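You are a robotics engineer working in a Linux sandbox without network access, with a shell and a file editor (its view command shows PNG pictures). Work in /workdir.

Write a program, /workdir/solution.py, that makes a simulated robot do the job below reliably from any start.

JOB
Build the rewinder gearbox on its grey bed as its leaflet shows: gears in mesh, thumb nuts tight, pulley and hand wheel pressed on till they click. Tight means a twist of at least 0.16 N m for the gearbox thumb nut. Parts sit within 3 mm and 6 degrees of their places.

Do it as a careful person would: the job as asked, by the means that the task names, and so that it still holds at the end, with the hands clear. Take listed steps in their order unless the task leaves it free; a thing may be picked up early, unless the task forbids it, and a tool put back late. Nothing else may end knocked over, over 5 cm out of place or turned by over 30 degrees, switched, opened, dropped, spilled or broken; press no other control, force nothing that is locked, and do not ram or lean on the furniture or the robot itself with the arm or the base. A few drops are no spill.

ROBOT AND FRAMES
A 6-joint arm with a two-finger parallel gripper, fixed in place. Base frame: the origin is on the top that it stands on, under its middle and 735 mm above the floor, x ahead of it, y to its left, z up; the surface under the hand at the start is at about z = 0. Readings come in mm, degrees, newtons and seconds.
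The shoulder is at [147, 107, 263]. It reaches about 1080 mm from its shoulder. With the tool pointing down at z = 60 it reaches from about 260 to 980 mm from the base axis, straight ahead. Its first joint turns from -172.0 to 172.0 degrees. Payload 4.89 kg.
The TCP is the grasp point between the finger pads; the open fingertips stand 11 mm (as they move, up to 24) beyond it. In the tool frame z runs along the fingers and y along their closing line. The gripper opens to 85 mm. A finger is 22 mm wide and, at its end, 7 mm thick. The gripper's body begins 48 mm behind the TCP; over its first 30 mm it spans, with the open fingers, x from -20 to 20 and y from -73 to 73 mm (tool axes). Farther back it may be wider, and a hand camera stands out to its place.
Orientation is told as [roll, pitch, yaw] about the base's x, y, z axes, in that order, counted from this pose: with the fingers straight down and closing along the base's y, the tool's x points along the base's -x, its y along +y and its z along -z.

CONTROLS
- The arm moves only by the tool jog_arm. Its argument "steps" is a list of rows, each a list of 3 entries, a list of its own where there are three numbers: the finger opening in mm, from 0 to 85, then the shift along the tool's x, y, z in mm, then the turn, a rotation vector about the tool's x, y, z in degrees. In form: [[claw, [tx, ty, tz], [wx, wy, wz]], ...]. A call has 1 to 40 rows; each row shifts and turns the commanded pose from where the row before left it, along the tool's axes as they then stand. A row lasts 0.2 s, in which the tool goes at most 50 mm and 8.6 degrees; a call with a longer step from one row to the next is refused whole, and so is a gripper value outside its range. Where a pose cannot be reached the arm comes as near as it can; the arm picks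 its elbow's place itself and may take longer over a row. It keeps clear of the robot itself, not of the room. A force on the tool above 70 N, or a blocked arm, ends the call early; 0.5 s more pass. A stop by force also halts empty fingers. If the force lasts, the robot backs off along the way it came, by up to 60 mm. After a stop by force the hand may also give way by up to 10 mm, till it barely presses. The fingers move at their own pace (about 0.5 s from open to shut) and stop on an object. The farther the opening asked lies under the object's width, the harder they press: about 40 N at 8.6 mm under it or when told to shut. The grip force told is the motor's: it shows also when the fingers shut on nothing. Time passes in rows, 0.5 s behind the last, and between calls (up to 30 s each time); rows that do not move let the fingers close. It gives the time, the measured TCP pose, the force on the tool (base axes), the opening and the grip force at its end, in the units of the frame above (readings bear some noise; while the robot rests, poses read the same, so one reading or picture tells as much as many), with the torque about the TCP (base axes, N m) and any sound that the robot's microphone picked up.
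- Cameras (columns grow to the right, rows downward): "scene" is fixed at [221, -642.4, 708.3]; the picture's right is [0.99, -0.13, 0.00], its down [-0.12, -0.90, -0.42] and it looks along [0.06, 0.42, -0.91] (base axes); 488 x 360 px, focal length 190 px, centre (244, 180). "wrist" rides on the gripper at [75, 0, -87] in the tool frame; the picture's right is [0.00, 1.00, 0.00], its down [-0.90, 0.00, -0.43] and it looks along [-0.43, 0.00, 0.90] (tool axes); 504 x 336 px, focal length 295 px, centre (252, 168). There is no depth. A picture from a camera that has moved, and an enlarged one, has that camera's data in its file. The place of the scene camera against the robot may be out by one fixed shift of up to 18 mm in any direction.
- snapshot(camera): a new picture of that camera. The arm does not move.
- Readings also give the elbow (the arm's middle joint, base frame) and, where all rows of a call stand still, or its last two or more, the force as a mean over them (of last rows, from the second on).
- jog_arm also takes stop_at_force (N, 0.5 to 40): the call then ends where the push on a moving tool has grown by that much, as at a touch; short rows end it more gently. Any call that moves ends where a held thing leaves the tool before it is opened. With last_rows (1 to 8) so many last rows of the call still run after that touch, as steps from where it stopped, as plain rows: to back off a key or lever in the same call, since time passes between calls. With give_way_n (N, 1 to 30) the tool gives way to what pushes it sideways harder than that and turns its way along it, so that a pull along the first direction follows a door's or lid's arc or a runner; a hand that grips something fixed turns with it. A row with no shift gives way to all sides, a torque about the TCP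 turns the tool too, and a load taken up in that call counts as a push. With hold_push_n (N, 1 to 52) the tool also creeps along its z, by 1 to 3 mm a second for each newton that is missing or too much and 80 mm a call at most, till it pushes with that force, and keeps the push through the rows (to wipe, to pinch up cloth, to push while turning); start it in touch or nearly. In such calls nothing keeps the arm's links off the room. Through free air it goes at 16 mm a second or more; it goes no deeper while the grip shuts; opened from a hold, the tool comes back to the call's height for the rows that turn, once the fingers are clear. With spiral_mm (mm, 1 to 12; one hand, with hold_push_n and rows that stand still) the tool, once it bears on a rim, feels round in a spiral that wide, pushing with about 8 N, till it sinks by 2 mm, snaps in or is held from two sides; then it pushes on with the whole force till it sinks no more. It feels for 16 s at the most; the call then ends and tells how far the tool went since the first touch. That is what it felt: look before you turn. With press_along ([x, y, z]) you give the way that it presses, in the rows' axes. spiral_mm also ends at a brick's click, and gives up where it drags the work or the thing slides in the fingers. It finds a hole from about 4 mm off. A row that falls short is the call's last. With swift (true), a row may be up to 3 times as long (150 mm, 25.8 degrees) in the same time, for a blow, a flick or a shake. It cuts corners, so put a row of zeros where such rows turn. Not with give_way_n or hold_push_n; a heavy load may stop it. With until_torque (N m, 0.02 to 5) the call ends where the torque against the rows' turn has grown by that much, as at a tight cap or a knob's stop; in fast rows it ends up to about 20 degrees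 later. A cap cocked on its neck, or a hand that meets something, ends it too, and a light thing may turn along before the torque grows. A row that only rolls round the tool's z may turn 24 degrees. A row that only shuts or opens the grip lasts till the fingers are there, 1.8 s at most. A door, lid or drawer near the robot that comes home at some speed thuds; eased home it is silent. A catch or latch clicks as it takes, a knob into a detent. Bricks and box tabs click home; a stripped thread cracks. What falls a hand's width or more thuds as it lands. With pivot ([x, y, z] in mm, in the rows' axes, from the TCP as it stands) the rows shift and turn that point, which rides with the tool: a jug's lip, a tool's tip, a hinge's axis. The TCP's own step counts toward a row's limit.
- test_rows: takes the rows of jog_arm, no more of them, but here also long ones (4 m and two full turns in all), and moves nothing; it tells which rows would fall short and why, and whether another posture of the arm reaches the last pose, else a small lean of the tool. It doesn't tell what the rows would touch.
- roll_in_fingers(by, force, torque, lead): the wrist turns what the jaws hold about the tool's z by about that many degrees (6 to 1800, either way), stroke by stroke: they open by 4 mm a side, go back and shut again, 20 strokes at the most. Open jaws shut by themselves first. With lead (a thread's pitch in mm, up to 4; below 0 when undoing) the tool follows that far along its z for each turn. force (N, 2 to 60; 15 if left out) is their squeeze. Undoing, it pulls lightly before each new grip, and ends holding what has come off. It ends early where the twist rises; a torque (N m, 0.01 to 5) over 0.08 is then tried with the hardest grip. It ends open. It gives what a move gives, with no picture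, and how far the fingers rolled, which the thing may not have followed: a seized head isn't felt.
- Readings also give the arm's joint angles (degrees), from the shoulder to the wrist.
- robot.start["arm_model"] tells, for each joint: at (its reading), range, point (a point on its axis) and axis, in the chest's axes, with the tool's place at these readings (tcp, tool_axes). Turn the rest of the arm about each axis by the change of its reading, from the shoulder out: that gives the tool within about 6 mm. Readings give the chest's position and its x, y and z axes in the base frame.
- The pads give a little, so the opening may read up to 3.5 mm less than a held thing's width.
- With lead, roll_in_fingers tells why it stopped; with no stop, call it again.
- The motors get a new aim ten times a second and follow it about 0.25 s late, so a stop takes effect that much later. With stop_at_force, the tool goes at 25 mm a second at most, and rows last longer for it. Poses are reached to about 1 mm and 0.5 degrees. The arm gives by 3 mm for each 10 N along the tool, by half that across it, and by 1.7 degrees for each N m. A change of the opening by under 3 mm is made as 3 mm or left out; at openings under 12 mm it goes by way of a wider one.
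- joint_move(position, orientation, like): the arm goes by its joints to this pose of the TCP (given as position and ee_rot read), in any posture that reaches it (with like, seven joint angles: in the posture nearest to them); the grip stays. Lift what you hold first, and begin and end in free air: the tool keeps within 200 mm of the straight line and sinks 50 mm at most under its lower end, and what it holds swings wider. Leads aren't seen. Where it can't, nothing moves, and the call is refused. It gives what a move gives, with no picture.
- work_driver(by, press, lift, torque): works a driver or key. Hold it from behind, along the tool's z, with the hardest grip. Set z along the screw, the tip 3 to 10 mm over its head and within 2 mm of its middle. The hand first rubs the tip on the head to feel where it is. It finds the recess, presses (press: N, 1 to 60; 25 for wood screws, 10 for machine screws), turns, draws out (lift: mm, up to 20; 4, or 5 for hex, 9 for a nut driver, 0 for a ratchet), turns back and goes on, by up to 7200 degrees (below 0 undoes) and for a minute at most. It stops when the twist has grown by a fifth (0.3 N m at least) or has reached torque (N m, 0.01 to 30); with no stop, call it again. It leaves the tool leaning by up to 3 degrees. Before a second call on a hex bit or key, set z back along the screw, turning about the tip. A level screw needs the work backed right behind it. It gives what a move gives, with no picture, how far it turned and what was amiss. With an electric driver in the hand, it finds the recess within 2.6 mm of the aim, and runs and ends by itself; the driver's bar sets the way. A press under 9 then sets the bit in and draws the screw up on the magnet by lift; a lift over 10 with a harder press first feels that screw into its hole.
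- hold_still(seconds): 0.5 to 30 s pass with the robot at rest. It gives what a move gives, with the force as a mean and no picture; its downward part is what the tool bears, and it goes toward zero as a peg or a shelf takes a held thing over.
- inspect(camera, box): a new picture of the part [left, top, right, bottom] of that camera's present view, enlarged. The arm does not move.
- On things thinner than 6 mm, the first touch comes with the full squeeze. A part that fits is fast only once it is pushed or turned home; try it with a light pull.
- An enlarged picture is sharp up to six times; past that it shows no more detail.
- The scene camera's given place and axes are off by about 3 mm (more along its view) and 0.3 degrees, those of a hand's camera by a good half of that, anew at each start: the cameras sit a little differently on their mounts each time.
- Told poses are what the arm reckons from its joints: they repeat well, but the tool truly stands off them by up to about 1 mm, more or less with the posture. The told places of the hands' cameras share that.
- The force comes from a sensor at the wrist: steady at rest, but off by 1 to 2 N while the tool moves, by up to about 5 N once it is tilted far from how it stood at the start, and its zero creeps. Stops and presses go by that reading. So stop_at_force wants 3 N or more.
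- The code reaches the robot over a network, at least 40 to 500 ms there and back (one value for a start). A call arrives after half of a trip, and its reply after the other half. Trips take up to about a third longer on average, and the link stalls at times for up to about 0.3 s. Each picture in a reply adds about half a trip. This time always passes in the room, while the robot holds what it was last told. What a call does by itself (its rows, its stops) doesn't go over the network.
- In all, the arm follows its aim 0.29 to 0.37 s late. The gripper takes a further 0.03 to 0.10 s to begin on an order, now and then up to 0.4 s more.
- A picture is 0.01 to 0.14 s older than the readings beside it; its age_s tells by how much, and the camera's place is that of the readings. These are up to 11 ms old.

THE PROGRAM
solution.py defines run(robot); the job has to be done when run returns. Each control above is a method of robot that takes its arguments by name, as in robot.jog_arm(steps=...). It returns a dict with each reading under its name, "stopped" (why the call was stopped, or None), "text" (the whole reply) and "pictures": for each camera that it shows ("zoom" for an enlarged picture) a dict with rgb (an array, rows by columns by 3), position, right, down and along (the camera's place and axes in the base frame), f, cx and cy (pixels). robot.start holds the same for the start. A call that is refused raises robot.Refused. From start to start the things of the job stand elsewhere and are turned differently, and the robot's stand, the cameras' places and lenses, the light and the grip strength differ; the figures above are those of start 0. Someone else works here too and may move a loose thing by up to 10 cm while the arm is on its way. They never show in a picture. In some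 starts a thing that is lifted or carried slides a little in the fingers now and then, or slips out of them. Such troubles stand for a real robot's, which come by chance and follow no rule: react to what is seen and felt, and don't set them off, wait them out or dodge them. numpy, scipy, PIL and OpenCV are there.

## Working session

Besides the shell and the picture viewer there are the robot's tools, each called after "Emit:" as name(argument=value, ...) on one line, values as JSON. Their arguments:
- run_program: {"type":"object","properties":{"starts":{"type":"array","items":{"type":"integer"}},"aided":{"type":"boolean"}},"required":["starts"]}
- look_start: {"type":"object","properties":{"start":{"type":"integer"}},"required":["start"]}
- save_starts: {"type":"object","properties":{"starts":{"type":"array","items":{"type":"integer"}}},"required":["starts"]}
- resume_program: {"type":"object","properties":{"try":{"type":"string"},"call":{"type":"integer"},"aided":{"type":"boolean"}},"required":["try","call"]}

Start 0 reads:
clock: 0.0
position: [588.4, -253.0, 283.9]
ee_rot: [0.1, -0.1, -0.1]
contact_force: [0.0, 0.0, 0.0]
wrist_torque: [0.0, 0.0, 0.0]
finger_gap: 85.0
finger_force: 0.0
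joint angles: [-38.9, 14.7, 0.0, 97.5, 112.2, 89.9, -38.7]
elbow: [148.0, -62.0, 673.9]
chest position: [-0.4, 0.2, 263.0]
chest axes: [[1.0, 0.0, 0.0], [0.0, 1.0, 0.0], [0.0, 0.0, 1.0]]
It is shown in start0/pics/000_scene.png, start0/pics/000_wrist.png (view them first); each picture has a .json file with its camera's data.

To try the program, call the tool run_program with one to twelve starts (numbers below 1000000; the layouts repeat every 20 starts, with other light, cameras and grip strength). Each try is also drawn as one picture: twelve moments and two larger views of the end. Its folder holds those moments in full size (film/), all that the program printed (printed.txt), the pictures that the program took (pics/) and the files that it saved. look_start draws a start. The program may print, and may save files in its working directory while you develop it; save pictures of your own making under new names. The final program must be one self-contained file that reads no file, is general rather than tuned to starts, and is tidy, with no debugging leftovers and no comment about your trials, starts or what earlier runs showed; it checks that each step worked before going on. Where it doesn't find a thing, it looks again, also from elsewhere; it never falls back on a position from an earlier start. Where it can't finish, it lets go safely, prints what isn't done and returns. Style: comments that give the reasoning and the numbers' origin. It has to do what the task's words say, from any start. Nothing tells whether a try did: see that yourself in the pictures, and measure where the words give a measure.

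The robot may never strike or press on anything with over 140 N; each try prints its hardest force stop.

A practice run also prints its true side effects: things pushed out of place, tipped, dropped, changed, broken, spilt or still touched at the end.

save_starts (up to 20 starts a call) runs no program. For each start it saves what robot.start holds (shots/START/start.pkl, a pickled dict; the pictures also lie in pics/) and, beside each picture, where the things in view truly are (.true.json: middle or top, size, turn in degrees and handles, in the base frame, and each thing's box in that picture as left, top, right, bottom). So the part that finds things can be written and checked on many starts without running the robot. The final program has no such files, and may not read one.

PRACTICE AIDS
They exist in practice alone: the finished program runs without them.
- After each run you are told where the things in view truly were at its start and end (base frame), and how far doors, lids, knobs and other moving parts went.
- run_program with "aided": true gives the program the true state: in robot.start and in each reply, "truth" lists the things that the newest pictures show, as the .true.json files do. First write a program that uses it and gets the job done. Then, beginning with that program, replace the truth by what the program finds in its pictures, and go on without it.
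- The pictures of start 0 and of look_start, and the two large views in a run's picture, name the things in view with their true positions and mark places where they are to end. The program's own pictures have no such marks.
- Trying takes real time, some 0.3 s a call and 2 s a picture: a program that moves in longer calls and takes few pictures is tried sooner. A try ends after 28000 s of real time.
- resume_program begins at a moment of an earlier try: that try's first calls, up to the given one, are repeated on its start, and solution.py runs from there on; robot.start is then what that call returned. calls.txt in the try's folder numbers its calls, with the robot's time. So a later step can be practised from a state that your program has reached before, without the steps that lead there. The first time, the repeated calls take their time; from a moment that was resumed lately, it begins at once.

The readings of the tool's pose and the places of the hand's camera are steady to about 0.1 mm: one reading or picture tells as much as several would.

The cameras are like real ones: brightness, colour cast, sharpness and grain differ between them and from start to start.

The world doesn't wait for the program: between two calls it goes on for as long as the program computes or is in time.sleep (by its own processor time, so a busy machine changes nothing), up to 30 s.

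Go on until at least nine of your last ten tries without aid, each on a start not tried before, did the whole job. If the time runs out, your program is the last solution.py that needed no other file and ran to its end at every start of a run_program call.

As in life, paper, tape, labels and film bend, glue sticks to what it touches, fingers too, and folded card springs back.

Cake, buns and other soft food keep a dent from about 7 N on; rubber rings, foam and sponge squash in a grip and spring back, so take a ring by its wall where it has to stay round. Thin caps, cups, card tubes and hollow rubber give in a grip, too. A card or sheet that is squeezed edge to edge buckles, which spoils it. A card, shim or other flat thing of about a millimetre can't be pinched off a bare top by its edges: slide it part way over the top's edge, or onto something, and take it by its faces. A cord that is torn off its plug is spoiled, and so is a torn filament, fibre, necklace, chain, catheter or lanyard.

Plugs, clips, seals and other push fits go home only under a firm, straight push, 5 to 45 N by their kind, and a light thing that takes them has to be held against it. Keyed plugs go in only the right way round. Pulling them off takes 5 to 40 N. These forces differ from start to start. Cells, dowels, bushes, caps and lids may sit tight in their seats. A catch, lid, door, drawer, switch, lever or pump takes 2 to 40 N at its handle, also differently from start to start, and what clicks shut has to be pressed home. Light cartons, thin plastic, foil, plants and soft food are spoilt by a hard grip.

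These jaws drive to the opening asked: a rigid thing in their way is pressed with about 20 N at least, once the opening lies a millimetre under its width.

```bash
cd /workdir; ls -laR . | head -50; cat start0/pics/*.json; nproc; free -g; python3 -c "import cv2, scipy, numpy; print(cv2.__version__, scipy.__version__, numpy.__version__)"
```

```text
.:
total 16
drwxr-xr-x  4 agent agent 4096 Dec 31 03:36 .
drwxr-xr-x 22 root  root  4096 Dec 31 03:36 ..
drwxr-xr-x  2 agent agent 4096 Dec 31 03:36 pics
drwxr-xr-x  3 agent agent 4096 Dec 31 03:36 start0

./pics:
total 8
drwxr-xr-x 2 agent agent 4096 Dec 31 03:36 .
drwxr-xr-x 4 agent agent 4096 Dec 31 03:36 ..

./start0:
total 12
drwxr-xr-x 3 agent agent 4096 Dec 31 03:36 .
drwxr-xr-x 4 agent agent 4096 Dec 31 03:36 ..
drwxr-xr-x 2 agent agent 4096 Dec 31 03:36 pics

./start0/pics:
total 572
drwxr-xr-x 2 agent agent   4096 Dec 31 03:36 .
drwxr-xr-x 3 agent agent   4096 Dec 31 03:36 ..
-rw-r--r-- 1 agent agent    195 Jan  1  1970 000_scene.json
-rw-r--r-- 1 agent agent 301122 Jan  1  1970 000_scene.png
-rw-r--r-- 1 agent agent    192 Jan  1  1970 000_wrist.json
-rw-r--r-- 1 agent agent 262341 Jan  1  1970 000_wrist.png
{"position": [221.0, -642.4, 708.3], "right": [0.9913, -0.1315, 0.0], "down": [-0.1192, -0.8982, -0.4232], "along": [0.0557, 0.4195, -0.906], "f": 190.3, "cx": 244.0, "cy": 180.0, "age_s": 0.054}{"position": [513.3, -254.3, 371.0], "right": [0.0032, 1.0, 0.003], "down": [0.9031, -0.0041, 0.4293], "along": [0.4293, 0.0013, -0.9031], "f": 294.8, "cx": 252.0, "cy": 168.0, "age_s": 0.019}2
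               total        used        free      shared  buff/cache   available
Mem:               3           0           3           0           0           3
Swap:              0           0           0
4.12.0 1.16.1 2.3.5
```

View /workdir/start0/pics/000_scene.png

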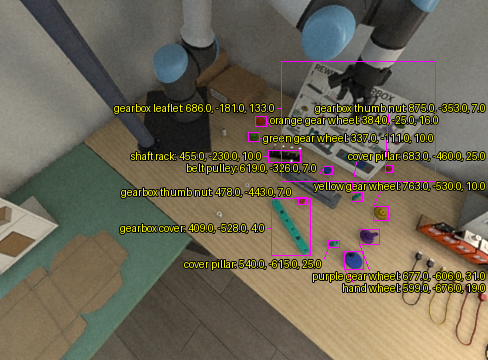

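View /workdir/start0/pics/000_wrist.png

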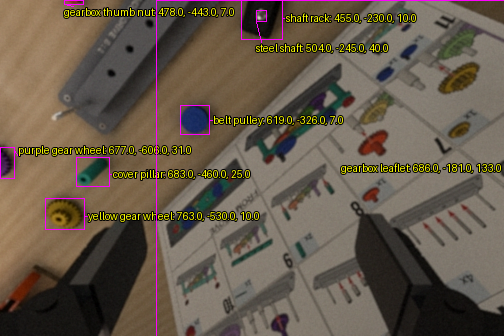

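Emit:
save_starts(starts=[0,1,2,3,4,5,6,7,8,9,10,11,12,13,14,15,16,17,18,19])

```text
shots/0: start.pkl, pics/000_scene.true.json, pics/000_wrist.true.json
shots/1: start.pkl, pics/000_scene.true.json, pics/000_wrist.true.json
shots/2: start.pkl, pics/000_scene.true.json, pics/000_wrist.true.json
shots/3: start.pkl, pics/000_scene.true.json, pics/000_wrist.true.json
shots/4: start.pkl, pics/000_scene.true.json, pics/000_wrist.true.json
shots/5: start.pkl, pics/000_scene.true.json, pics/000_wrist.true.json
shots/6: start.pkl, pics/000_scene.true.json, pics/000_wrist.true.json
shots/7: start.pkl, pics/000_scene.true.json, pics/000_wrist.true.json
shots/8: start.pkl, pics/000_scene.true.json, pics/000_wrist.true.json
shots/9: start.pkl, pics/000_scene.true.json, pics/000_wrist.true.json
shots/10: start.pkl, pics/000_scene.true.json, pics/000_wrist.true.json
shots/11: start.pkl, pics/000_scene.true.json, pics/000_wrist.true.json
shots/12: start.pkl, pics/000_scene.true.json, pics/000_wrist.true.json
shots/13: start.pkl, pics/000_scene.true.json, pics/000_wrist.true.json
shots/14: start.pkl, pics/000_scene.true.json, pics/000_wrist.true.json
shots/15: start.pkl, pics/000_scene.true.json, pics/000_wrist.true.json
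shots/16: start.pkl, pics/000_scene.true.json, pics/000_wrist.true.json
shots/17: start.pkl, pics/000_scene.true.json, pics/000_wrist.true.json
shots/18: start.pkl, pics/000_scene.true.json, pics/000_wrist.true.json
shots/19: start.pkl, pics/000_scene.true.json, pics/000_wrist.true.json
```

Emit:
look_start(start=1)

```text
clock: 0.0
position: [621.5, 171.6, 368.9]
ee_rot: [0.0, 0.0, 0.0]
contact_force: [0.0, 0.0, 0.0]
wrist_torque: [0.0, 0.0, 0.0]
finger_gap: 85.0
finger_force: 0.0
joint angles: [3.8, 11.7, 0.0, 88.4, 100.0, 90.0, 3.8]
elbow: [144.9, 13.0, 679.0]
chest position: [-0.3, 0.4, 262.9]
chest axes: [[1.0, -0.0002, 0.0], [0.0002, 1.0, 0.0], [0.0, 0.0, 1.0]]
pictures: runs/002_start1/pics/000_scene.png, runs/002_start1/pics/000_wrist.png
```

```bash
cd /workdir; python3 -c "
import json,pickle
for c in ['scene','wrist']:
    d=json.load(open(f'shots/0/pics/000_{c}.true.json'))
    print(type(d))
    for t in (d if isinstance(d,list) else d.items()): print(t)
s=pickle.load(open('shots/0/start.pkl','rb'))
for k,v in s.items():
    if k!='pictures': print(k,v)
print({c:{k:(v if k!='rgb' else v.shape) for k,v in p.items()} for c,p in s['pictures'].items()})
"; ls -R runs shots/0
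```

```text
<class 'dict'>
('time_s', 0.0)
('things', [{'name': 'purple gear wheel', 'centre': [677.0, -606.0, 31.0], 'size': [51.0, 51.0, 62.0], 'yaw': 49.0, 'tilt': 0, 'foot_top_z': [0.0, 62.0], 'box': [359, 229, 379, 244]}, {'name': 'green gear wheel', 'centre': [337.0, -111.0, 10.0], 'size': [51.0, 51.0, 19.0], 'yaw': -48.0, 'tilt': 0, 'foot_top_z': [0.0, 19.0], 'box': [248, 132, 259, 141]}, {'name': 'yellow gear wheel', 'centre': [763.0, -530.0, 10.0], 'size': [51.0, 51.0, 19.0], 'yaw': 40.0, 'tilt': 0, 'foot_top_z': [0.0, 19.0], 'box': [373, 206, 388, 220]}, {'name': 'steel shaft', 'centre': [504.0, -245.0, 40.0], 'size': [8.0, 8.0, 72.0], 'yaw': -17.0, 'tilt': 0, 'foot_top_z': [4.0, 76.0]}, {'name': 'orange gear wheel', 'centre': [384.0, -25.0, 16.0], 'size': [51.0, 51.0, 32.0], 'yaw': -109.0, 'tilt': 0, 'foot_top_z': [0.0, 32.0], 'box': [255, 116, 266, 126]}, {'name': 'cover pillar', 'centre': [683.0, -460.0, 25.0], 'size': [18.0, 18.0, 49.0], 'yaw': -88.0, 'tilt': 0, 'foot_top_z': [0.0, 49.0], 'box': [351, 192, 362, 201]}, {'name': 'cover pillar', 'centre': [540.0, -615.0, 25.0], 'size': [18.0, 18.0, 49.0], 'yaw': 13.0, 'tilt': 0, 'foot_top_z': [0.0, 49.0], 'box': [328, 240, 339, 247]}, {'name': 'gearbox cover', 'centre': [409.0, -528.0, 4.0], 'size': [224.0, 32.0, 8.0], 'yaw': -70.0, 'tilt': 0, 'foot_top_z': [0.0, 8.0], 'box': [271, 198, 310, 255]}, {'name': 'gearbox thumb nut', 'centre': [478.0, -443.0, 7.0], 'size': [25.0, 25.0, 14.0], 'yaw': 23.0, 'tilt': 0, 'foot_top_z': [0.0, 14.0], 'box': [298, 197, 306, 204]}, {'name': 'gearbox thumb nut', 'centre': [875.0, -353.0, 7.0], 'size': [25.0, 25.0, 14.0], 'yaw': -139.0, 'tilt': 0, 'foot_top_z': [0.0, 14.0], 'box': [385, 165, 392, 172]}, {'name': 'belt pulley', 'centre': [619.0, -326.0, 7.0], 'size': [34.0, 34.0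, 14.0], 'yaw': 21.0, 'tilt': 0, 'foot_top_z': [0.0, 14.0], 'box': [323, 166, 332, 174]}, {'name': 'hand wheel', 'centre': [599.0, -676.0, 19.0], 'size': [56.0, 56.0, 38.0], 'yaw': 119.0, 'tilt': 0, 'foot_top_z': [0.0, 38.0], 'box': [344, 251, 363, 269]}, {'name': 'gearbox leaflet', 'centre': [686.0, -181.0, 133.0], 'size': [420.0, 193.0, 265.0], 'yaw': -44.0, 'tilt': 0, 'foot_top_z': [0.0, 265.0], 'box': [281, 61, 435, 181]}, {'name': 'shaft rack', 'centre': [455.0, -230.0, 10.0], 'size': [140.0, 36.0, 20.0], 'yaw': -17.0, 'tilt': 0, 'foot_top_z': [0.0, 20.0], 'box': [268, 150, 300, 162]}])
<class 'dict'>
('time_s', 0.0)
('things', [{'name': 'purple gear wheel', 'centre': [677.0, -606.0, 31.0], 'size': [51.0, 51.0, 62.0], 'yaw': 49.0, 'tilt': 0, 'foot_top_z': [0.0, 62.0], 'box': [0, 147, 14, 178]}, {'name': 'green gear wheel', 'centre': [337.0, -111.0, 10.0], 'size': [51.0, 51.0, 19.0], 'yaw': -48.0, 'tilt': 0, 'foot_top_z': [0.0, 19.0]}, {'name': 'yellow gear wheel', 'centre': [763.0, -530.0, 10.0], 'size': [51.0, 51.0, 19.0], 'yaw': 40.0, 'tilt': 0, 'foot_top_z': [0.0, 19.0], 'box': [45, 198, 84, 229]}, {'name': 'steel shaft', 'centre': [504.0, -245.0, 40.0], 'size': [8.0, 8.0, 72.0], 'yaw': -17.0, 'tilt': 0, 'foot_top_z': [4.0, 76.0], 'box': [256, 10, 266, 21]}, {'name': 'orange gear wheel', 'centre': [384.0, -25.0, 16.0], 'size': [51.0, 51.0, 32.0], 'yaw': -109.0, 'tilt': 0, 'foot_top_z': [0.0, 32.0]}, {'name': 'cover pillar', 'centre': [683.0, -460.0, 25.0], 'size': [18.0, 18.0, 49.0], 'yaw': -88.0, 'tilt': 0, 'foot_top_z': [0.0, 49.0], 'box': [76, 157, 109, 186]}, {'name': 'cover pillar', 'centre': [540.0, -615.0, 25.0], 'size': [18.0, 18.0, 49.0], 'yaw': 13.0, 'tilt': 0, 'foot_top_z': [0.0, 49.0]}, {'name': 'gearbox cover', 'centre': [409.0, -528.0, 4.0], 'size':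 [224.0, 32.0, 8.0], 'yaw': -70.0, 'tilt': 0, 'foot_top_z': [0.0, 8.0]}, {'name': 'gearbox thumb nut', 'centre': [478.0, -443.0, 7.0], 'size': [25.0, 25.0, 14.0], 'yaw': 23.0, 'tilt': 0, 'foot_top_z': [0.0, 14.0], 'box': [64, 0, 83, 4]}, {'name': 'gearbox thumb nut', 'centre': [875.0, -353.0, 7.0], 'size': [25.0, 25.0, 14.0], 'yaw': -139.0, 'tilt': 0, 'foot_top_z': [0.0, 14.0]}, {'name': 'belt pulley', 'centre': [619.0, -326.0, 7.0], 'size': [34.0, 34.0, 14.0], 'yaw': 21.0, 'tilt': 0, 'foot_top_z': [0.0, 14.0], 'box': [180, 105, 209, 134]}, {'name': 'hand wheel', 'centre': [599.0, -676.0, 19.0], 'size': [56.0, 56.0, 38.0], 'yaw': 119.0, 'tilt': 0, 'foot_top_z': [0.0, 38.0]}, {'name': 'gearbox leaflet', 'centre': [686.0, -181.0, 133.0], 'size': [420.0, 193.0, 265.0], 'yaw': -44.0, 'tilt': 0, 'foot_top_z': [0.0, 265.0], 'box': [156, 0, 504, 336]}, {'name': 'shaft rack', 'centre': [455.0, -230.0, 10.0], 'size': [140.0, 36.0, 20.0], 'yaw': -17.0, 'tilt': 0, 'foot_top_z': [0.0, 20.0], 'box': [241, 0, 282, 39]}])
stopped None
text clock: 0.0
position: [588.4, -253.0, 283.9]
ee_rot: [0.1, -0.1, -0.1]
contact_force: [0.0, 0.0, 0.0]
wrist_torque: [0.0, 0.0, 0.0]
finger_gap: 85.0
finger_force: 0.0
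joint angles: [-38.9, 14.7, 0.0, 97.5, 112.2, 89.9, -38.7]
elbow: [148.0, -62.0, 673.9]
chest position: [-0.4, 0.2, 263.0]
chest axes: [[1.0, 0.0, 0.0], [0.0, 1.0, 0.0], [0.0, 0.0, 1.0]]
clock 0.0
position [588.4, -253.0, 283.9]
ee_rot [0.1, -0.1, -0.1]
contact_force [0.0, 0.0, 0.0]
wrist_torque [0.0, 0.0, 0.0]
finger_gap 85.0
finger_force 0.0
joint angles [-38.9, 14.7, 0.0, 97.5, 112.2, 89.9, -38.7]
elbow [148.0, -62.0, 673.9]
chest position [-0.4, 0.2, 263.0]
chest axes [[1.0, 0.0, 0.0], [0.0, 1.0, 0.0], [0.0, 0.0, 1.0]]
arm_model {'at': [-38.86, 14.7, 0.0, 97.5, 112.22, 89.9, -38.74], 'range': [[-170.0, 170.0], [-95.0, 112.0], [0.0, 0.0], [2.0, 164.0], [-66.0, 273.0], [-170.0, 170.0], [-175.0, 175.0]], 'point': [[60.0, 0.0, 0.0], [146.6, 107.5, 0.0], [146.6, 107.5, 0.0], [148.4, -62.2, 411.1], [431.0, -289.9, 263.0], [510.7, -191.0, 263.0], [588.7, -253.6, 163.0]], 'axis': [[0.0, 0.0, 1.0], [0.6274, 0.7787, 0.0], [0.0, 0.0, 0.0], [0.6274, 0.7787, 0.0], [-0.6274, -0.7787, 0.0], [-0.7787, 0.6274, -0.0003], [0.0014, 0.0012, -1.0]], 'slides': [False, False, False, False, False, False, False], 'tcp': [588.9, -253.5, 21.0], 'tool_axes': [[-1.0, 0.002, -0.0013], [0.002, 1.0, 0.0012], [0.0014, 0.0012, -1.0]]}
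{'scene': {'position': array([ 221. , -642.4,  708.3]), 'right': array([ 0.9913, -0.1315,  0.    ]), 'down': array([-0.1192, -0.8982, -0.4232]), 'along': array([ 0.0557,  0.4195, -0.906 ]), 'f': 190.3, 'cx': 244.0, 'cy': 180.0, 'age_s': 0.054, 'rgb': (360, 488, 3)}, 'wrist': {'position': array([ 513.3, -254.3,  371. ]), 'right': array([0.0032, 1.    , 0.003 ]), 'down': array([ 0.9031, -0.0041,  0.4293]), 'along': array([ 0.4293,  0.0013, -0.9031]), 'f': 294.8, 'cx': 252.0, 'cy': 168.0, 'age_s': 0.019, 'rgb': (336, 504, 3)}}
runs:
002_start1

runs/002_start1:
pics

runs/002_start1/pics:
000_scene.json
000_scene.png
000_wrist.json
000_wrist.png

shots/0:
pics
start.pkl

shots/0/pics:
000_scene.json
000_scene.png
000_scene.true.json
000_wrist.json
000_wrist.png
000_wrist.true.json
```

View /workdir/runs/002_start1/pics/000_scene.png

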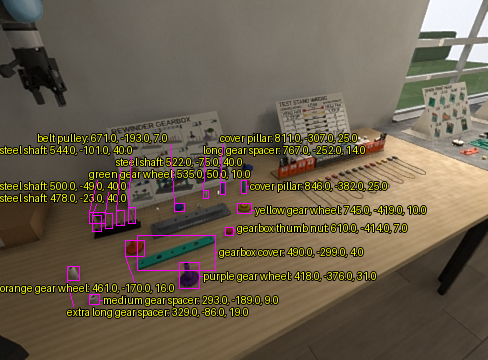

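View /workdir/runs/002_start1/pics/000_wrist.png

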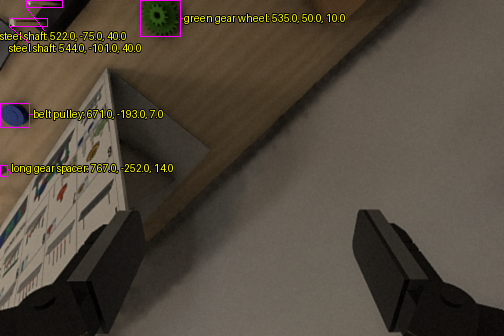

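```bash
cd /workdir; mkdir -p view; python3 -c "
import json,pickle,numpy as np,cv2
for g in range(4):
    ims=[]
    for i in range(g*5,g*5+5):
        s=pickle.load(open(f'shots/{i}/start.pkl','rb'))
        a=s['pictures']['scene']['rgb']; b=s['pictures']['wrist']['rgb']
        print(i,a.shape,b.shape,s['position'],s['ee_rot'],s['pictures']['scene']['position'],s['pictures']['scene']['f'],s['pictures']['wrist']['f'], s['chest position'], s['joint angles'])
    
ims=[]
for i in range(20):
    s=pickle.load(open(f'shots/{i}/start.pkl','rb'))
    a=s['pictures']['scene']['rgb'].copy()
    a=cv2.resize(a,(488,360))
    cv2.putText(a,str(i),(5,25),0,0.8,(255,255,0),2)
    ims.append(a)
for g in range(2):
    L=ims[g*10:g*10+10]+[ims[0]*0]*2
    m=np.vstack([np.hstack(L[r*4:r*4+4]) for r in range(3)])
    cv2.imwrite(f'view/scenes{g}.png',m[:,:,::-1])
"
python3 -c "
import json
for i in range(20):
    seen={}
    for c in ['scene','wrist']:
        d=json.load(open(f'/workdir/shots/{i}/pics/000_{c}.true.json'))
        for t in d['things']:
            seen[(t['name'],tuple(t['centre']))]=t
    print('---',i)
    if i in(1,2,3):
      for k,t in seen.items(): print({a:b for a,b in t.items() if a!='box'})
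    else: print(sorted(k[0] for k in seen))
"
```

```text
0 (360, 488, 3) (336, 504, 3) [588.4, -253.0, 283.9] [0.1, -0.1, -0.1] [ 221.  -642.4  708.3] 190.3 294.8 [-0.4, 0.2, 263.0] [-38.9, 14.7, 0.0, 97.5, 112.2, 89.9, -38.7]
1 (360, 488, 3) (336, 504, 3) [621.5, 171.6, 368.9] [0.0, 0.0, 0.0] [  64.6 -645.1  555.2] 246.1 294.8 [-0.3, 0.4, 262.9] [3.8, 11.7, 0.0, 88.4, 100.0, 90.0, 3.8]
2 (360, 488, 3) (336, 504, 3) [523.0, -65.3, 278.7] [0.0, 0.0, 0.0] [  62.3 -645.1  712.4] 234.5 294.8 [-0.6, 0.6, 262.9] [-24.7, -0.8, 0.0, 116.1, 115.2, 90.0, -24.7]
3 (360, 488, 3) (336, 504, 3) [237.8, -543.8, 275.7] [0.0, 0.0, 0.0] [ 400.1 -495.8  707. ] 203.4 294.8 [-0.2, 0.4, 263.1] [-85.4, 13.3, 0.0, 100.6, 113.9, 90.0, -85.4]
4 (360, 488, 3) (336, 504, 3) [372.0, -456.1, 363.5] [0.0, 0.0, 0.0] [  60.4 -493.3  551.4] 191.5 294.8 [-0.4, 0.6, 263.1] [-69.6, 7.2, 0.0, 94.5, 101.6, 90.0, -69.7]
5 (360, 488, 3) (336, 504, 3) [639.4, 39.8, 375.1] [0.0, 0.0, 0.0] [  59.4 -640.9  712.2] 249.4 294.8 [-0.4, 0.2, 263.1] [-9.4, 10.7, 0.0, 88.7, 99.3, 90.0, -9.4]
6 (360, 488, 3) (336, 504, 3) [257.0, -578.3, 332.6] [0.0, 0.0, 0.0] [ 401.1 -641.1  708.9] 248.6 294.8 [-0.4, 0.2, 263.0] [-83.8, 15.9, 0.0, 88.4, 104.3, 90.0, -83.9]
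7 (360, 488, 3) (336, 504, 3) [521.4, -305.6, 345.3] [0.0, 0.0, 0.0] [ 398.7 -494.9  707.3] 192.4 294.8 [-0.5, 0.2, 262.9] [-47.5, 7.8, 0.0, 96.5, 104.3, 90.0, -47.5]
8 (360, 488, 3) (336, 504, 3) [418.2, -129.6, 294.5] [0.1, -0.1, 0.0] [  60.4 -491.2  552.8] 237.0 294.8 [0.1, 0.0, 263.0] [-40.6, -15.1, 0.0, 125.6, 110.4, 89.9, -40.6]
9 (360, 488, 3) (336, 504, 3) [286.5, -406.3, 376.5] [0.0, 0.0, 0.0] [406.3 486.2 554.8] 211.9 294.8 [0.0, -0.1, 263.0] [-77.6, -5.5, 0.0, 105.4, 99.9, 90.0, -77.6]
10 (360, 488, 3) (336, 504, 3) [366.9, -409.0, 333.5] [0.0, 0.0, 0.1] [  60.3 -640.7  553.1] 232.8 294.8 [-0.1, -0.2, 262.9] [-68.3, 2.4, 0.0, 104.2, 106.7, 90.0, -68.4]
11 (360, 488, 3) (336, 504, 3) [541.7, -0.4, 307.9] [-0.1, 0.0, 0.0] [  65.2 -649.   554.9] 187.6 294.8 [-0.4, 0.6, 262.9] [-16.2, -0.5, 0.0, 111.2, 110.7, 90.0, -16.3]
12 (360, 488, 3) (336, 504, 3) [336.5, -401.7, 357.8] [0.0, 0.0, 0.0] [  57.3 -644.   709.3] 239.1 294.8 [0.0, -0.0, 263.1] [-71.4, -1.8, 0.0, 104.8, 103.0, 90.0, -71.4]
13 (360, 488, 3) (336, 504, 3) [277.7, -449.4, 351.5] [0.1, 0.1, 0.0] [ 397.8 -640.8  709.3] 204.4 294.8 [-0.2, -0.0, 263.1] [-79.7, 0.1, 0.0, 103.8, 103.8, 90.1, -79.6]
14 (360, 488, 3) (336, 504, 3) [562.8, -264.2, 339.3] [0.0, 0.0, 0.0] [ 405.6 -492.2  549.4] 176.7 294.8 [-0.3, 0.5, 263.2] [-41.4, 9.9, 0.0, 94.9, 104.9, 90.0, -41.4]
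15 (360, 488, 3) (336, 504, 3) [487.8, -393.4, 304.5] [0.0, 0.0, 0.0] [  61.3 -496.1  551.1] 188.3 294.8 [-0.0, 0.0, 263.0] [-55.9, 13.0, 0.0, 96.4, 109.5, 90.0, -55.9]
16 (360, 488, 3) (336, 504, 3) [380.0, -363.3, 295.8] [-0.1, 0.0, 0.0] [397.4 485.4 714.3] 216.6 294.8 [0.0, 0.2, 263.1] [-64.7, 0.4, 0.0, 112.2, 112.6, 90.0, -64.7]
17 (360, 488, 3) (336, 504, 3) [473.9, -31.2, 330.9] [0.0, 0.1, 0.0] [ 230.  -490.7  712.9] 216.1 294.8 [-0.3, 0.5, 263.0] [-23.2, -11.4, 0.0, 117.2, 105.7, 90.0, -23.2]
18 (360, 488, 3) (336, 504, 3) [618.9, -65.0, 330.6] [0.0, 0.0, 0.0] [ 407.6 -640.6  551.2] 180.1 294.8 [-0.4, 0.4, 263.0] [-20.4, 9.5, 0.0, 96.7, 106.2, 90.0, -20.5]
19 (360, 488, 3) (336, 504, 3) [387.3, 487.2, 332.1] [0.0, 0.0, 0.1] [ 222.7 -483.3  558.3] 184.6 294.8 [0.1, -0.0, 263.0] [42.9, 12.6, 0.0, 92.7, 105.4, 90.0, 42.8]
--- 0
['belt pulley', 'cover pillar', 'cover pillar', 'gearbox cover', 'gearbox leaflet', 'gearbox thumb nut', 'gearbox thumb nut', 'green gear wheel', 'hand wheel', 'orange gear wheel', 'purple gear wheel', 'shaft rack', 'steel shaft', 'yellow gear wheel']
--- 1
{'name': 'steel shaft', 'centre': [478.0, -23.0, 40.0], 'size': [8.0, 8.0, 72.0], 'yaw': -50.0, 'tilt': 0, 'foot_top_z': [4.0, 76.0]}
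{'name': 'purple gear wheel', 'centre': [418.0, -376.0, 31.0], 'size': [51.0, 51.0, 62.0], 'yaw': -115.0, 'tilt': 0, 'foot_top_z': [0.0, 62.0]}
{'name': 'steel shaft', 'centre': [500.0, -49.0, 40.0], 'size': [8.0, 8.0, 72.0], 'yaw': -50.0, 'tilt': 0, 'foot_top_z': [4.0, 76.0]}
{'name': 'medium gear spacer', 'centre': [293.0, -189.0, 9.0], 'size': [15.0, 15.0, 18.0], 'yaw': 115.0, 'tilt': 0, 'foot_top_z': [0.0, 18.0]}
{'name': 'green gear wheel', 'centre': [535.0, 50.0, 10.0], 'size': [51.0, 51.0, 19.0], 'yaw': 109.0, 'tilt': 0, 'foot_top_z': [0.0, 19.0]}
{'name': 'steel shaft', 'centre': [522.0, -75.0, 40.0], 'size': [8.0, 8.0, 72.0], 'yaw': -50.0, 'tilt': 0, 'foot_top_z': [4.0, 76.0]}
{'name': 'long gear spacer', 'centre': [767.0, -252.0, 14.0], 'size': [15.0, 15.0, 28.0], 'yaw': 54.0, 'tilt': 0, 'foot_top_z': [0.0, 28.0]}
{'name': 'yellow gear wheel', 'centre': [745.0, -419.0, 10.0], 'size': [51.0, 51.0, 19.0], 'yaw': 9.0, 'tilt': 0, 'foot_top_z': [0.0, 19.0]}
{'name': 'steel shaft', 'centre': [544.0, -101.0, 40.0], 'size': [8.0, 8.0, 72.0], 'yaw': -50.0, 'tilt': 0, 'foot_top_z': [4.0, 76.0]}
{'name': 'extra long gear spacer', 'centre': [329.0, -86.0, 19.0], 'size': [15.0, 15.0, 38.0], 'yaw': -147.0, 'tilt': 0, 'foot_top_z': [0.0, 38.0]}
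{'name': 'orange gear wheel', 'centre': [461.0, -170.0, 16.0], 'size': [51.0, 51.0, 32.0], 'yaw': 158.0, 'tilt': 0, 'foot_top_z': [0.0, 32.0]}
{'name': 'cover pillar', 'centre': [846.0, -382.0, 25.0], 'size': [18.0, 18.0, 49.0], 'yaw': -138.0, 'tilt': 0, 'foot_top_z': [0.0, 49.0]}
{'name': 'cover pillar', 'centre': [811.0, -307.0, 25.0], 'size': [18.0, 18.0, 49.0], 'yaw': 143.0, 'tilt': 0, 'foot_top_z': [0.0, 49.0]}
{'name': 'gearbox cover', 'centre': [490.0, -299.0, 4.0], 'size': [224.0, 32.0, 8.0], 'yaw': 135.0, 'tilt': 0, 'foot_top_z': [0.0, 8.0]}
{'name': 'gearbox thumb nut', 'centre': [610.0, -414.0, 7.0], 'size': [25.0, 25.0, 14.0], 'yaw': 174.0, 'tilt': 0, 'foot_top_z': [0.0, 14.0]}
{'name': 'belt pulley', 'centre': [671.0, -193.0, 7.0], 'size': [34.0, 34.0, 14.0], 'yaw': 98.0, 'tilt': 0, 'foot_top_z': [0.0, 14.0]}
--- 2
{'name': 'steel shaft', 'centre': [323.0, -113.0, 40.0], 'size': [8.0, 8.0, 72.0], 'yaw': -37.0, 'tilt': 0, 'foot_top_z': [4.0, 76.0]}
{'name': 'short gear spacer', 'centre': [460.0, -224.0, 4.0], 'size': [15.0, 15.0, 8.0], 'yaw': -60.0, 'tilt': 0, 'foot_top_z': [0.0, 8.0]}
{'name': 'purple gear wheel', 'centre': [729.0, -635.0, 31.0], 'size': [51.0, 51.0, 62.0], 'yaw': 55.0, 'tilt': 0, 'foot_top_z': [0.0, 62.0]}
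{'name': 'steel shaft', 'centre': [350.0, -134.0, 40.0], 'size': [8.0, 8.0, 72.0], 'yaw': -37.0, 'tilt': 0, 'foot_top_z': [4.0, 76.0]}
{'name': 'medium gear spacer', 'centre': [323.0, -358.0, 9.0], 'size': [15.0, 15.0, 18.0], 'yaw': 126.0, 'tilt': 0, 'foot_top_z': [0.0, 18.0]}
{'name': 'green gear wheel', 'centre': [253.0, -395.0, 10.0], 'size': [51.0, 51.0, 19.0], 'yaw': -52.0, 'tilt': 0, 'foot_top_z': [0.0, 19.0]}
{'name': 'steel shaft', 'centre': [378.0, -154.0, 40.0], 'size': [8.0, 8.0, 72.0], 'yaw': -37.0, 'tilt': 0, 'foot_top_z': [4.0, 76.0]}
{'name': 'long gear spacer', 'centre': [290.0, -342.0, 14.0], 'size': [15.0, 15.0, 28.0], 'yaw': 117.0, 'tilt': 0, 'foot_top_z': [0.0, 28.0]}
{'name': 'yellow gear wheel', 'centre': [863.0, -432.0, 10.0], 'size': [51.0, 51.0, 19.0], 'yaw': 83.0, 'tilt': 0, 'foot_top_z': [0.0, 19.0]}
{'name': 'steel shaft', 'centre': [405.0, -174.0, 40.0], 'size': [8.0, 8.0, 72.0], 'yaw': -37.0, 'tilt': 0, 'foot_top_z': [4.0, 76.0]}
{'name': 'extra long gear spacer', 'centre': [297.0, -272.0, 19.0], 'size': [15.0, 15.0, 38.0], 'yaw': 68.0, 'tilt': 0, 'foot_top_z': [0.0, 38.0]}
{'name': 'orange gear wheel', 'centre': [257.0, -65.0, 16.0], 'size': [51.0, 51.0, 32.0], 'yaw': 160.0, 'tilt': 0, 'foot_top_z': [0.0, 32.0]}
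{'name': 'cover pillar', 'centre': [634.0, -576.0, 25.0], 'size': [18.0, 18.0, 49.0], 'yaw': 93.0, 'tilt': 0, 'foot_top_z': [0.0, 49.0]}
{'name': 'cover pillar', 'centre': [569.0, -578.0, 25.0], 'size': [18.0, 18.0, 49.0], 'yaw': 132.0, 'tilt': 0, 'foot_top_z': [0.0, 49.0]}
{'name': 'gearbox cover', 'centre': [429.0, -480.0, 4.0], 'size': [224.0, 32.0, 8.0], 'yaw': -25.0, 'tilt': 0, 'foot_top_z': [0.0, 8.0]}
{'name': 'gearbox thumb nut', 'centre': [661.0, -708.0, 7.0], 'size': [25.0, 25.0, 14.0], 'yaw': 101.0, 'tilt': 0, 'foot_top_z': [0.0, 14.0]}
--- 3
{'name': 'purple gear wheel', 'centre': [689.0, -572.0, 31.0], 'size': [51.0, 51.0, 62.0], 'yaw': -104.0, 'tilt': 0, 'foot_top_z': [0.0, 62.0]}
{'name': 'medium gear spacer', 'centre': [269.0, -234.0, 9.0], 'size': [15.0, 15.0, 18.0], 'yaw': -1.0, 'tilt': 0, 'foot_top_z': [0.0, 18.0]}
{'name': 'green gear wheel', 'centre': [357.0, -392.0, 10.0], 'size': [51.0, 51.0, 19.0], 'yaw': 61.0, 'tilt': 0, 'foot_top_z': [0.0, 19.0]}
{'name': 'yellow gear wheel', 'centre': [520.0, -616.0, 10.0], 'size': [51.0, 51.0, 19.0], 'yaw': -57.0, 'tilt': 0, 'foot_top_z': [0.0, 19.0]}
{'name': 'steel shaft', 'centre': [462.0, -178.0, 40.0], 'size': [8.0, 8.0, 72.0], 'yaw': -62.0, 'tilt': 0, 'foot_top_z': [4.0, 76.0]}
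{'name': 'extra long gear spacer', 'centre': [581.0, -156.0, 19.0], 'size': [15.0, 15.0, 38.0], 'yaw': 144.0, 'tilt': 0, 'foot_top_z': [0.0, 38.0]}
{'name': 'orange gear wheel', 'centre': [308.0, -67.0, 16.0], 'size': [51.0, 51.0, 32.0], 'yaw': -45.0, 'tilt': 0, 'foot_top_z': [0.0, 32.0]}
{'name': 'cover pillar', 'centre': [785.0, -560.0, 25.0], 'size': [18.0, 18.0, 49.0], 'yaw': -49.0, 'tilt': 0, 'foot_top_z': [0.0, 49.0]}
{'name': 'cover pillar', 'centre': [621.0, -183.0, 25.0], 'size': [18.0, 18.0, 49.0], 'yaw': 34.0, 'tilt': 0, 'foot_top_z': [0.0, 49.0]}
{'name': 'gearbox cover', 'centre': [459.0, -321.0, 4.0], 'size': [224.0, 32.0, 8.0], 'yaw': -49.0, 'tilt': 0, 'foot_top_z': [0.0, 8.0]}
{'name': 'gearbox thumb nut', 'centre': [440.0, -418.0, 7.0], 'size': [25.0, 25.0, 14.0], 'yaw': 67.0, 'tilt': 0, 'foot_top_z': [0.0, 14.0]}
{'name': 'gearbox thumb nut', 'centre': [737.0, -335.0, 7.0], 'size': [25.0, 25.0, 14.0], 'yaw': 66.0, 'tilt': 0, 'foot_top_z': [0.0, 14.0]}
{'name': 'belt pulley', 'centre': [752.0, -492.0, 7.0], 'size': [34.0, 34.0, 14.0], 'yaw': 176.0, 'tilt': 0, 'foot_top_z': [0.0, 14.0]}
{'name': 'hand wheel', 'centre': [904.0, -365.0, 19.0], 'size': [56.0, 56.0, 38.0], 'yaw': 118.0, 'tilt': 0, 'foot_top_z': [0.0, 38.0]}
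--- 4
['cover pillar', 'cover pillar', 'extra long gear spacer', 'gearbox cover', 'gearbox thumb nut', 'green gear wheel', 'long gear spacer', 'medium gear spacer', 'orange gear wheel', 'purple gear wheel', 'short gear spacer', 'steel shaft', 'steel shaft', 'steel shaft', 'steel shaft', 'yellow gear wheel']
--- 5
['belt pulley', 'cover pillar', 'cover pillar', 'extra long gear spacer', 'gearbox cover', 'gearbox leaflet', 'gearbox thumb nut', 'gearbox thumb nut', 'green gear wheel', 'hand wheel', 'long gear spacer', 'orange gear wheel', 'purple gear wheel', 'yellow gear wheel']
--- 6
['belt pulley', 'cover pillar', 'cover pillar', 'extra long gear spacer', 'gearbox cover', 'gearbox thumb nut', 'gearbox thumb nut', 'green gear wheel', 'hand wheel', 'long gear spacer', 'orange gear wheel', 'purple gear wheel', 'short gear spacer', 'yellow gear wheel']
--- 7
['belt pulley', 'cover pillar', 'cover pillar', 'gearbox cover', 'gearbox leaflet', 'gearbox thumb nut', 'gearbox thumb nut', 'green gear wheel', 'hand wheel', 'orange gear wheel', 'purple gear wheel', 'shaft rack', 'steel shaft', 'steel shaft', 'yellow gear wheel']
--- 8
['cover pillar', 'cover pillar', 'extra long gear spacer', 'gearbox cover', 'gearbox thumb nut', 'green gear wheel', 'long gear spacer', 'medium gear spacer', 'orange gear wheel', 'purple gear wheel', 'short gear spacer', 'steel shaft', 'steel shaft', 'steel shaft', 'steel shaft', 'yellow gear wheel']
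--- 9
['belt pulley', 'cover pillar', 'cover pillar', 'gearbox cover', 'gearbox leaflet', 'gearbox thumb nut', 'green gear wheel', 'hand wheel', 'long gear spacer', 'medium gear spacer', 'orange gear wheel', 'purple gear wheel', 'short gear spacer', 'steel shaft', 'steel shaft', 'yellow gear wheel']
--- 10
['belt pulley', 'cover pillar', 'cover pillar', 'extra long gear spacer', 'gearbox cover', 'gearbox thumb nut', 'gearbox thumb nut', 'green gear wheel', 'hand wheel', 'medium gear spacer', 'orange gear wheel', 'purple gear wheel', 'short gear spacer', 'steel shaft', 'steel shaft', 'yellow gear wheel']
--- 11
['belt pulley', 'cover pillar', 'extra long gear spacer', 'gearbox cover', 'gearbox thumb nut', 'gearbox thumb nut', 'green gear wheel', 'medium gear spacer', 'orange gear wheel', 'purple gear wheel', 'short gear spacer', 'steel shaft', 'steel shaft', 'steel shaft', 'steel shaft', 'yellow gear wheel']
--- 12
['cover pillar', 'cover pillar', 'extra long gear spacer', 'gearbox cover', 'gearbox thumb nut', 'green gear wheel', 'long gear spacer', 'medium gear spacer', 'orange gear wheel', 'purple gear wheel', 'short gear spacer', 'steel shaft', 'steel shaft', 'steel shaft', 'steel shaft', 'yellow gear wheel']
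--- 13
['belt pulley', 'cover pillar', 'cover pillar', 'extra long gear spacer', 'gearbox cover', 'gearbox thumb nut', 'gearbox thumb nut', 'green gear wheel', 'hand wheel', 'medium gear spacer', 'orange gear wheel', 'purple gear wheel', 'short gear spacer', 'steel shaft', 'yellow gear wheel']
--- 14
['cover pillar', 'cover pillar', 'extra long gear spacer', 'gearbox cover', 'gearbox thumb nut', 'gearbox thumb nut', 'green gear wheel', 'long gear spacer', 'medium gear spacer', 'orange gear wheel', 'purple gear wheel', 'short gear spacer', 'steel shaft', 'steel shaft', 'steel shaft', 'yellow gear wheel']
--- 15
['belt pulley', 'cover pillar', 'cover pillar', 'gearbox cover', 'gearbox thumb nut', 'gearbox thumb nut', 'green gear wheel', 'long gear spacer', 'orange gear wheel', 'purple gear wheel', 'short gear spacer', 'steel shaft', 'steel shaft', 'steel shaft', 'steel shaft', 'yellow gear wheel']
--- 16
['belt pulley', 'cover pillar', 'cover pillar', 'extra long gear spacer', 'gearbox cover', 'gearbox thumb nut', 'gearbox thumb nut', 'green gear wheel', 'long gear spacer', 'medium gear spacer', 'orange gear wheel', 'purple gear wheel', 'short gear spacer', 'steel shaft', 'steel shaft', 'yellow gear wheel']
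--- 17
['cover pillar', 'cover pillar', 'extra long gear spacer', 'gearbox cover', 'gearbox thumb nut', 'gearbox thumb nut', 'green gear wheel', 'medium gear spacer', 'orange gear wheel', 'purple gear wheel', 'short gear spacer', 'steel shaft', 'steel shaft', 'steel shaft', 'steel shaft', 'yellow gear wheel']
--- 18
['belt pulley', 'cover pillar', 'cover pillar', 'extra long gear spacer', 'gearbox cover', 'gearbox thumb nut', 'gearbox thumb nut', 'green gear wheel', 'hand wheel', 'long gear spacer', 'medium gear spacer', 'orange gear wheel', 'purple gear wheel', 'steel shaft', 'steel shaft', 'yellow gear wheel']
--- 19
['cover pillar', 'cover pillar', 'extra long gear spacer', 'gearbox cover', 'gearbox leaflet', 'gearbox thumb nut', 'gearbox thumb nut', 'green gear wheel', 'hand wheel', 'long gear spacer', 'medium gear spacer', 'orange gear wheel', 'purple gear wheel', 'steel shaft', 'steel shaft', 'yellow gear wheel']
```

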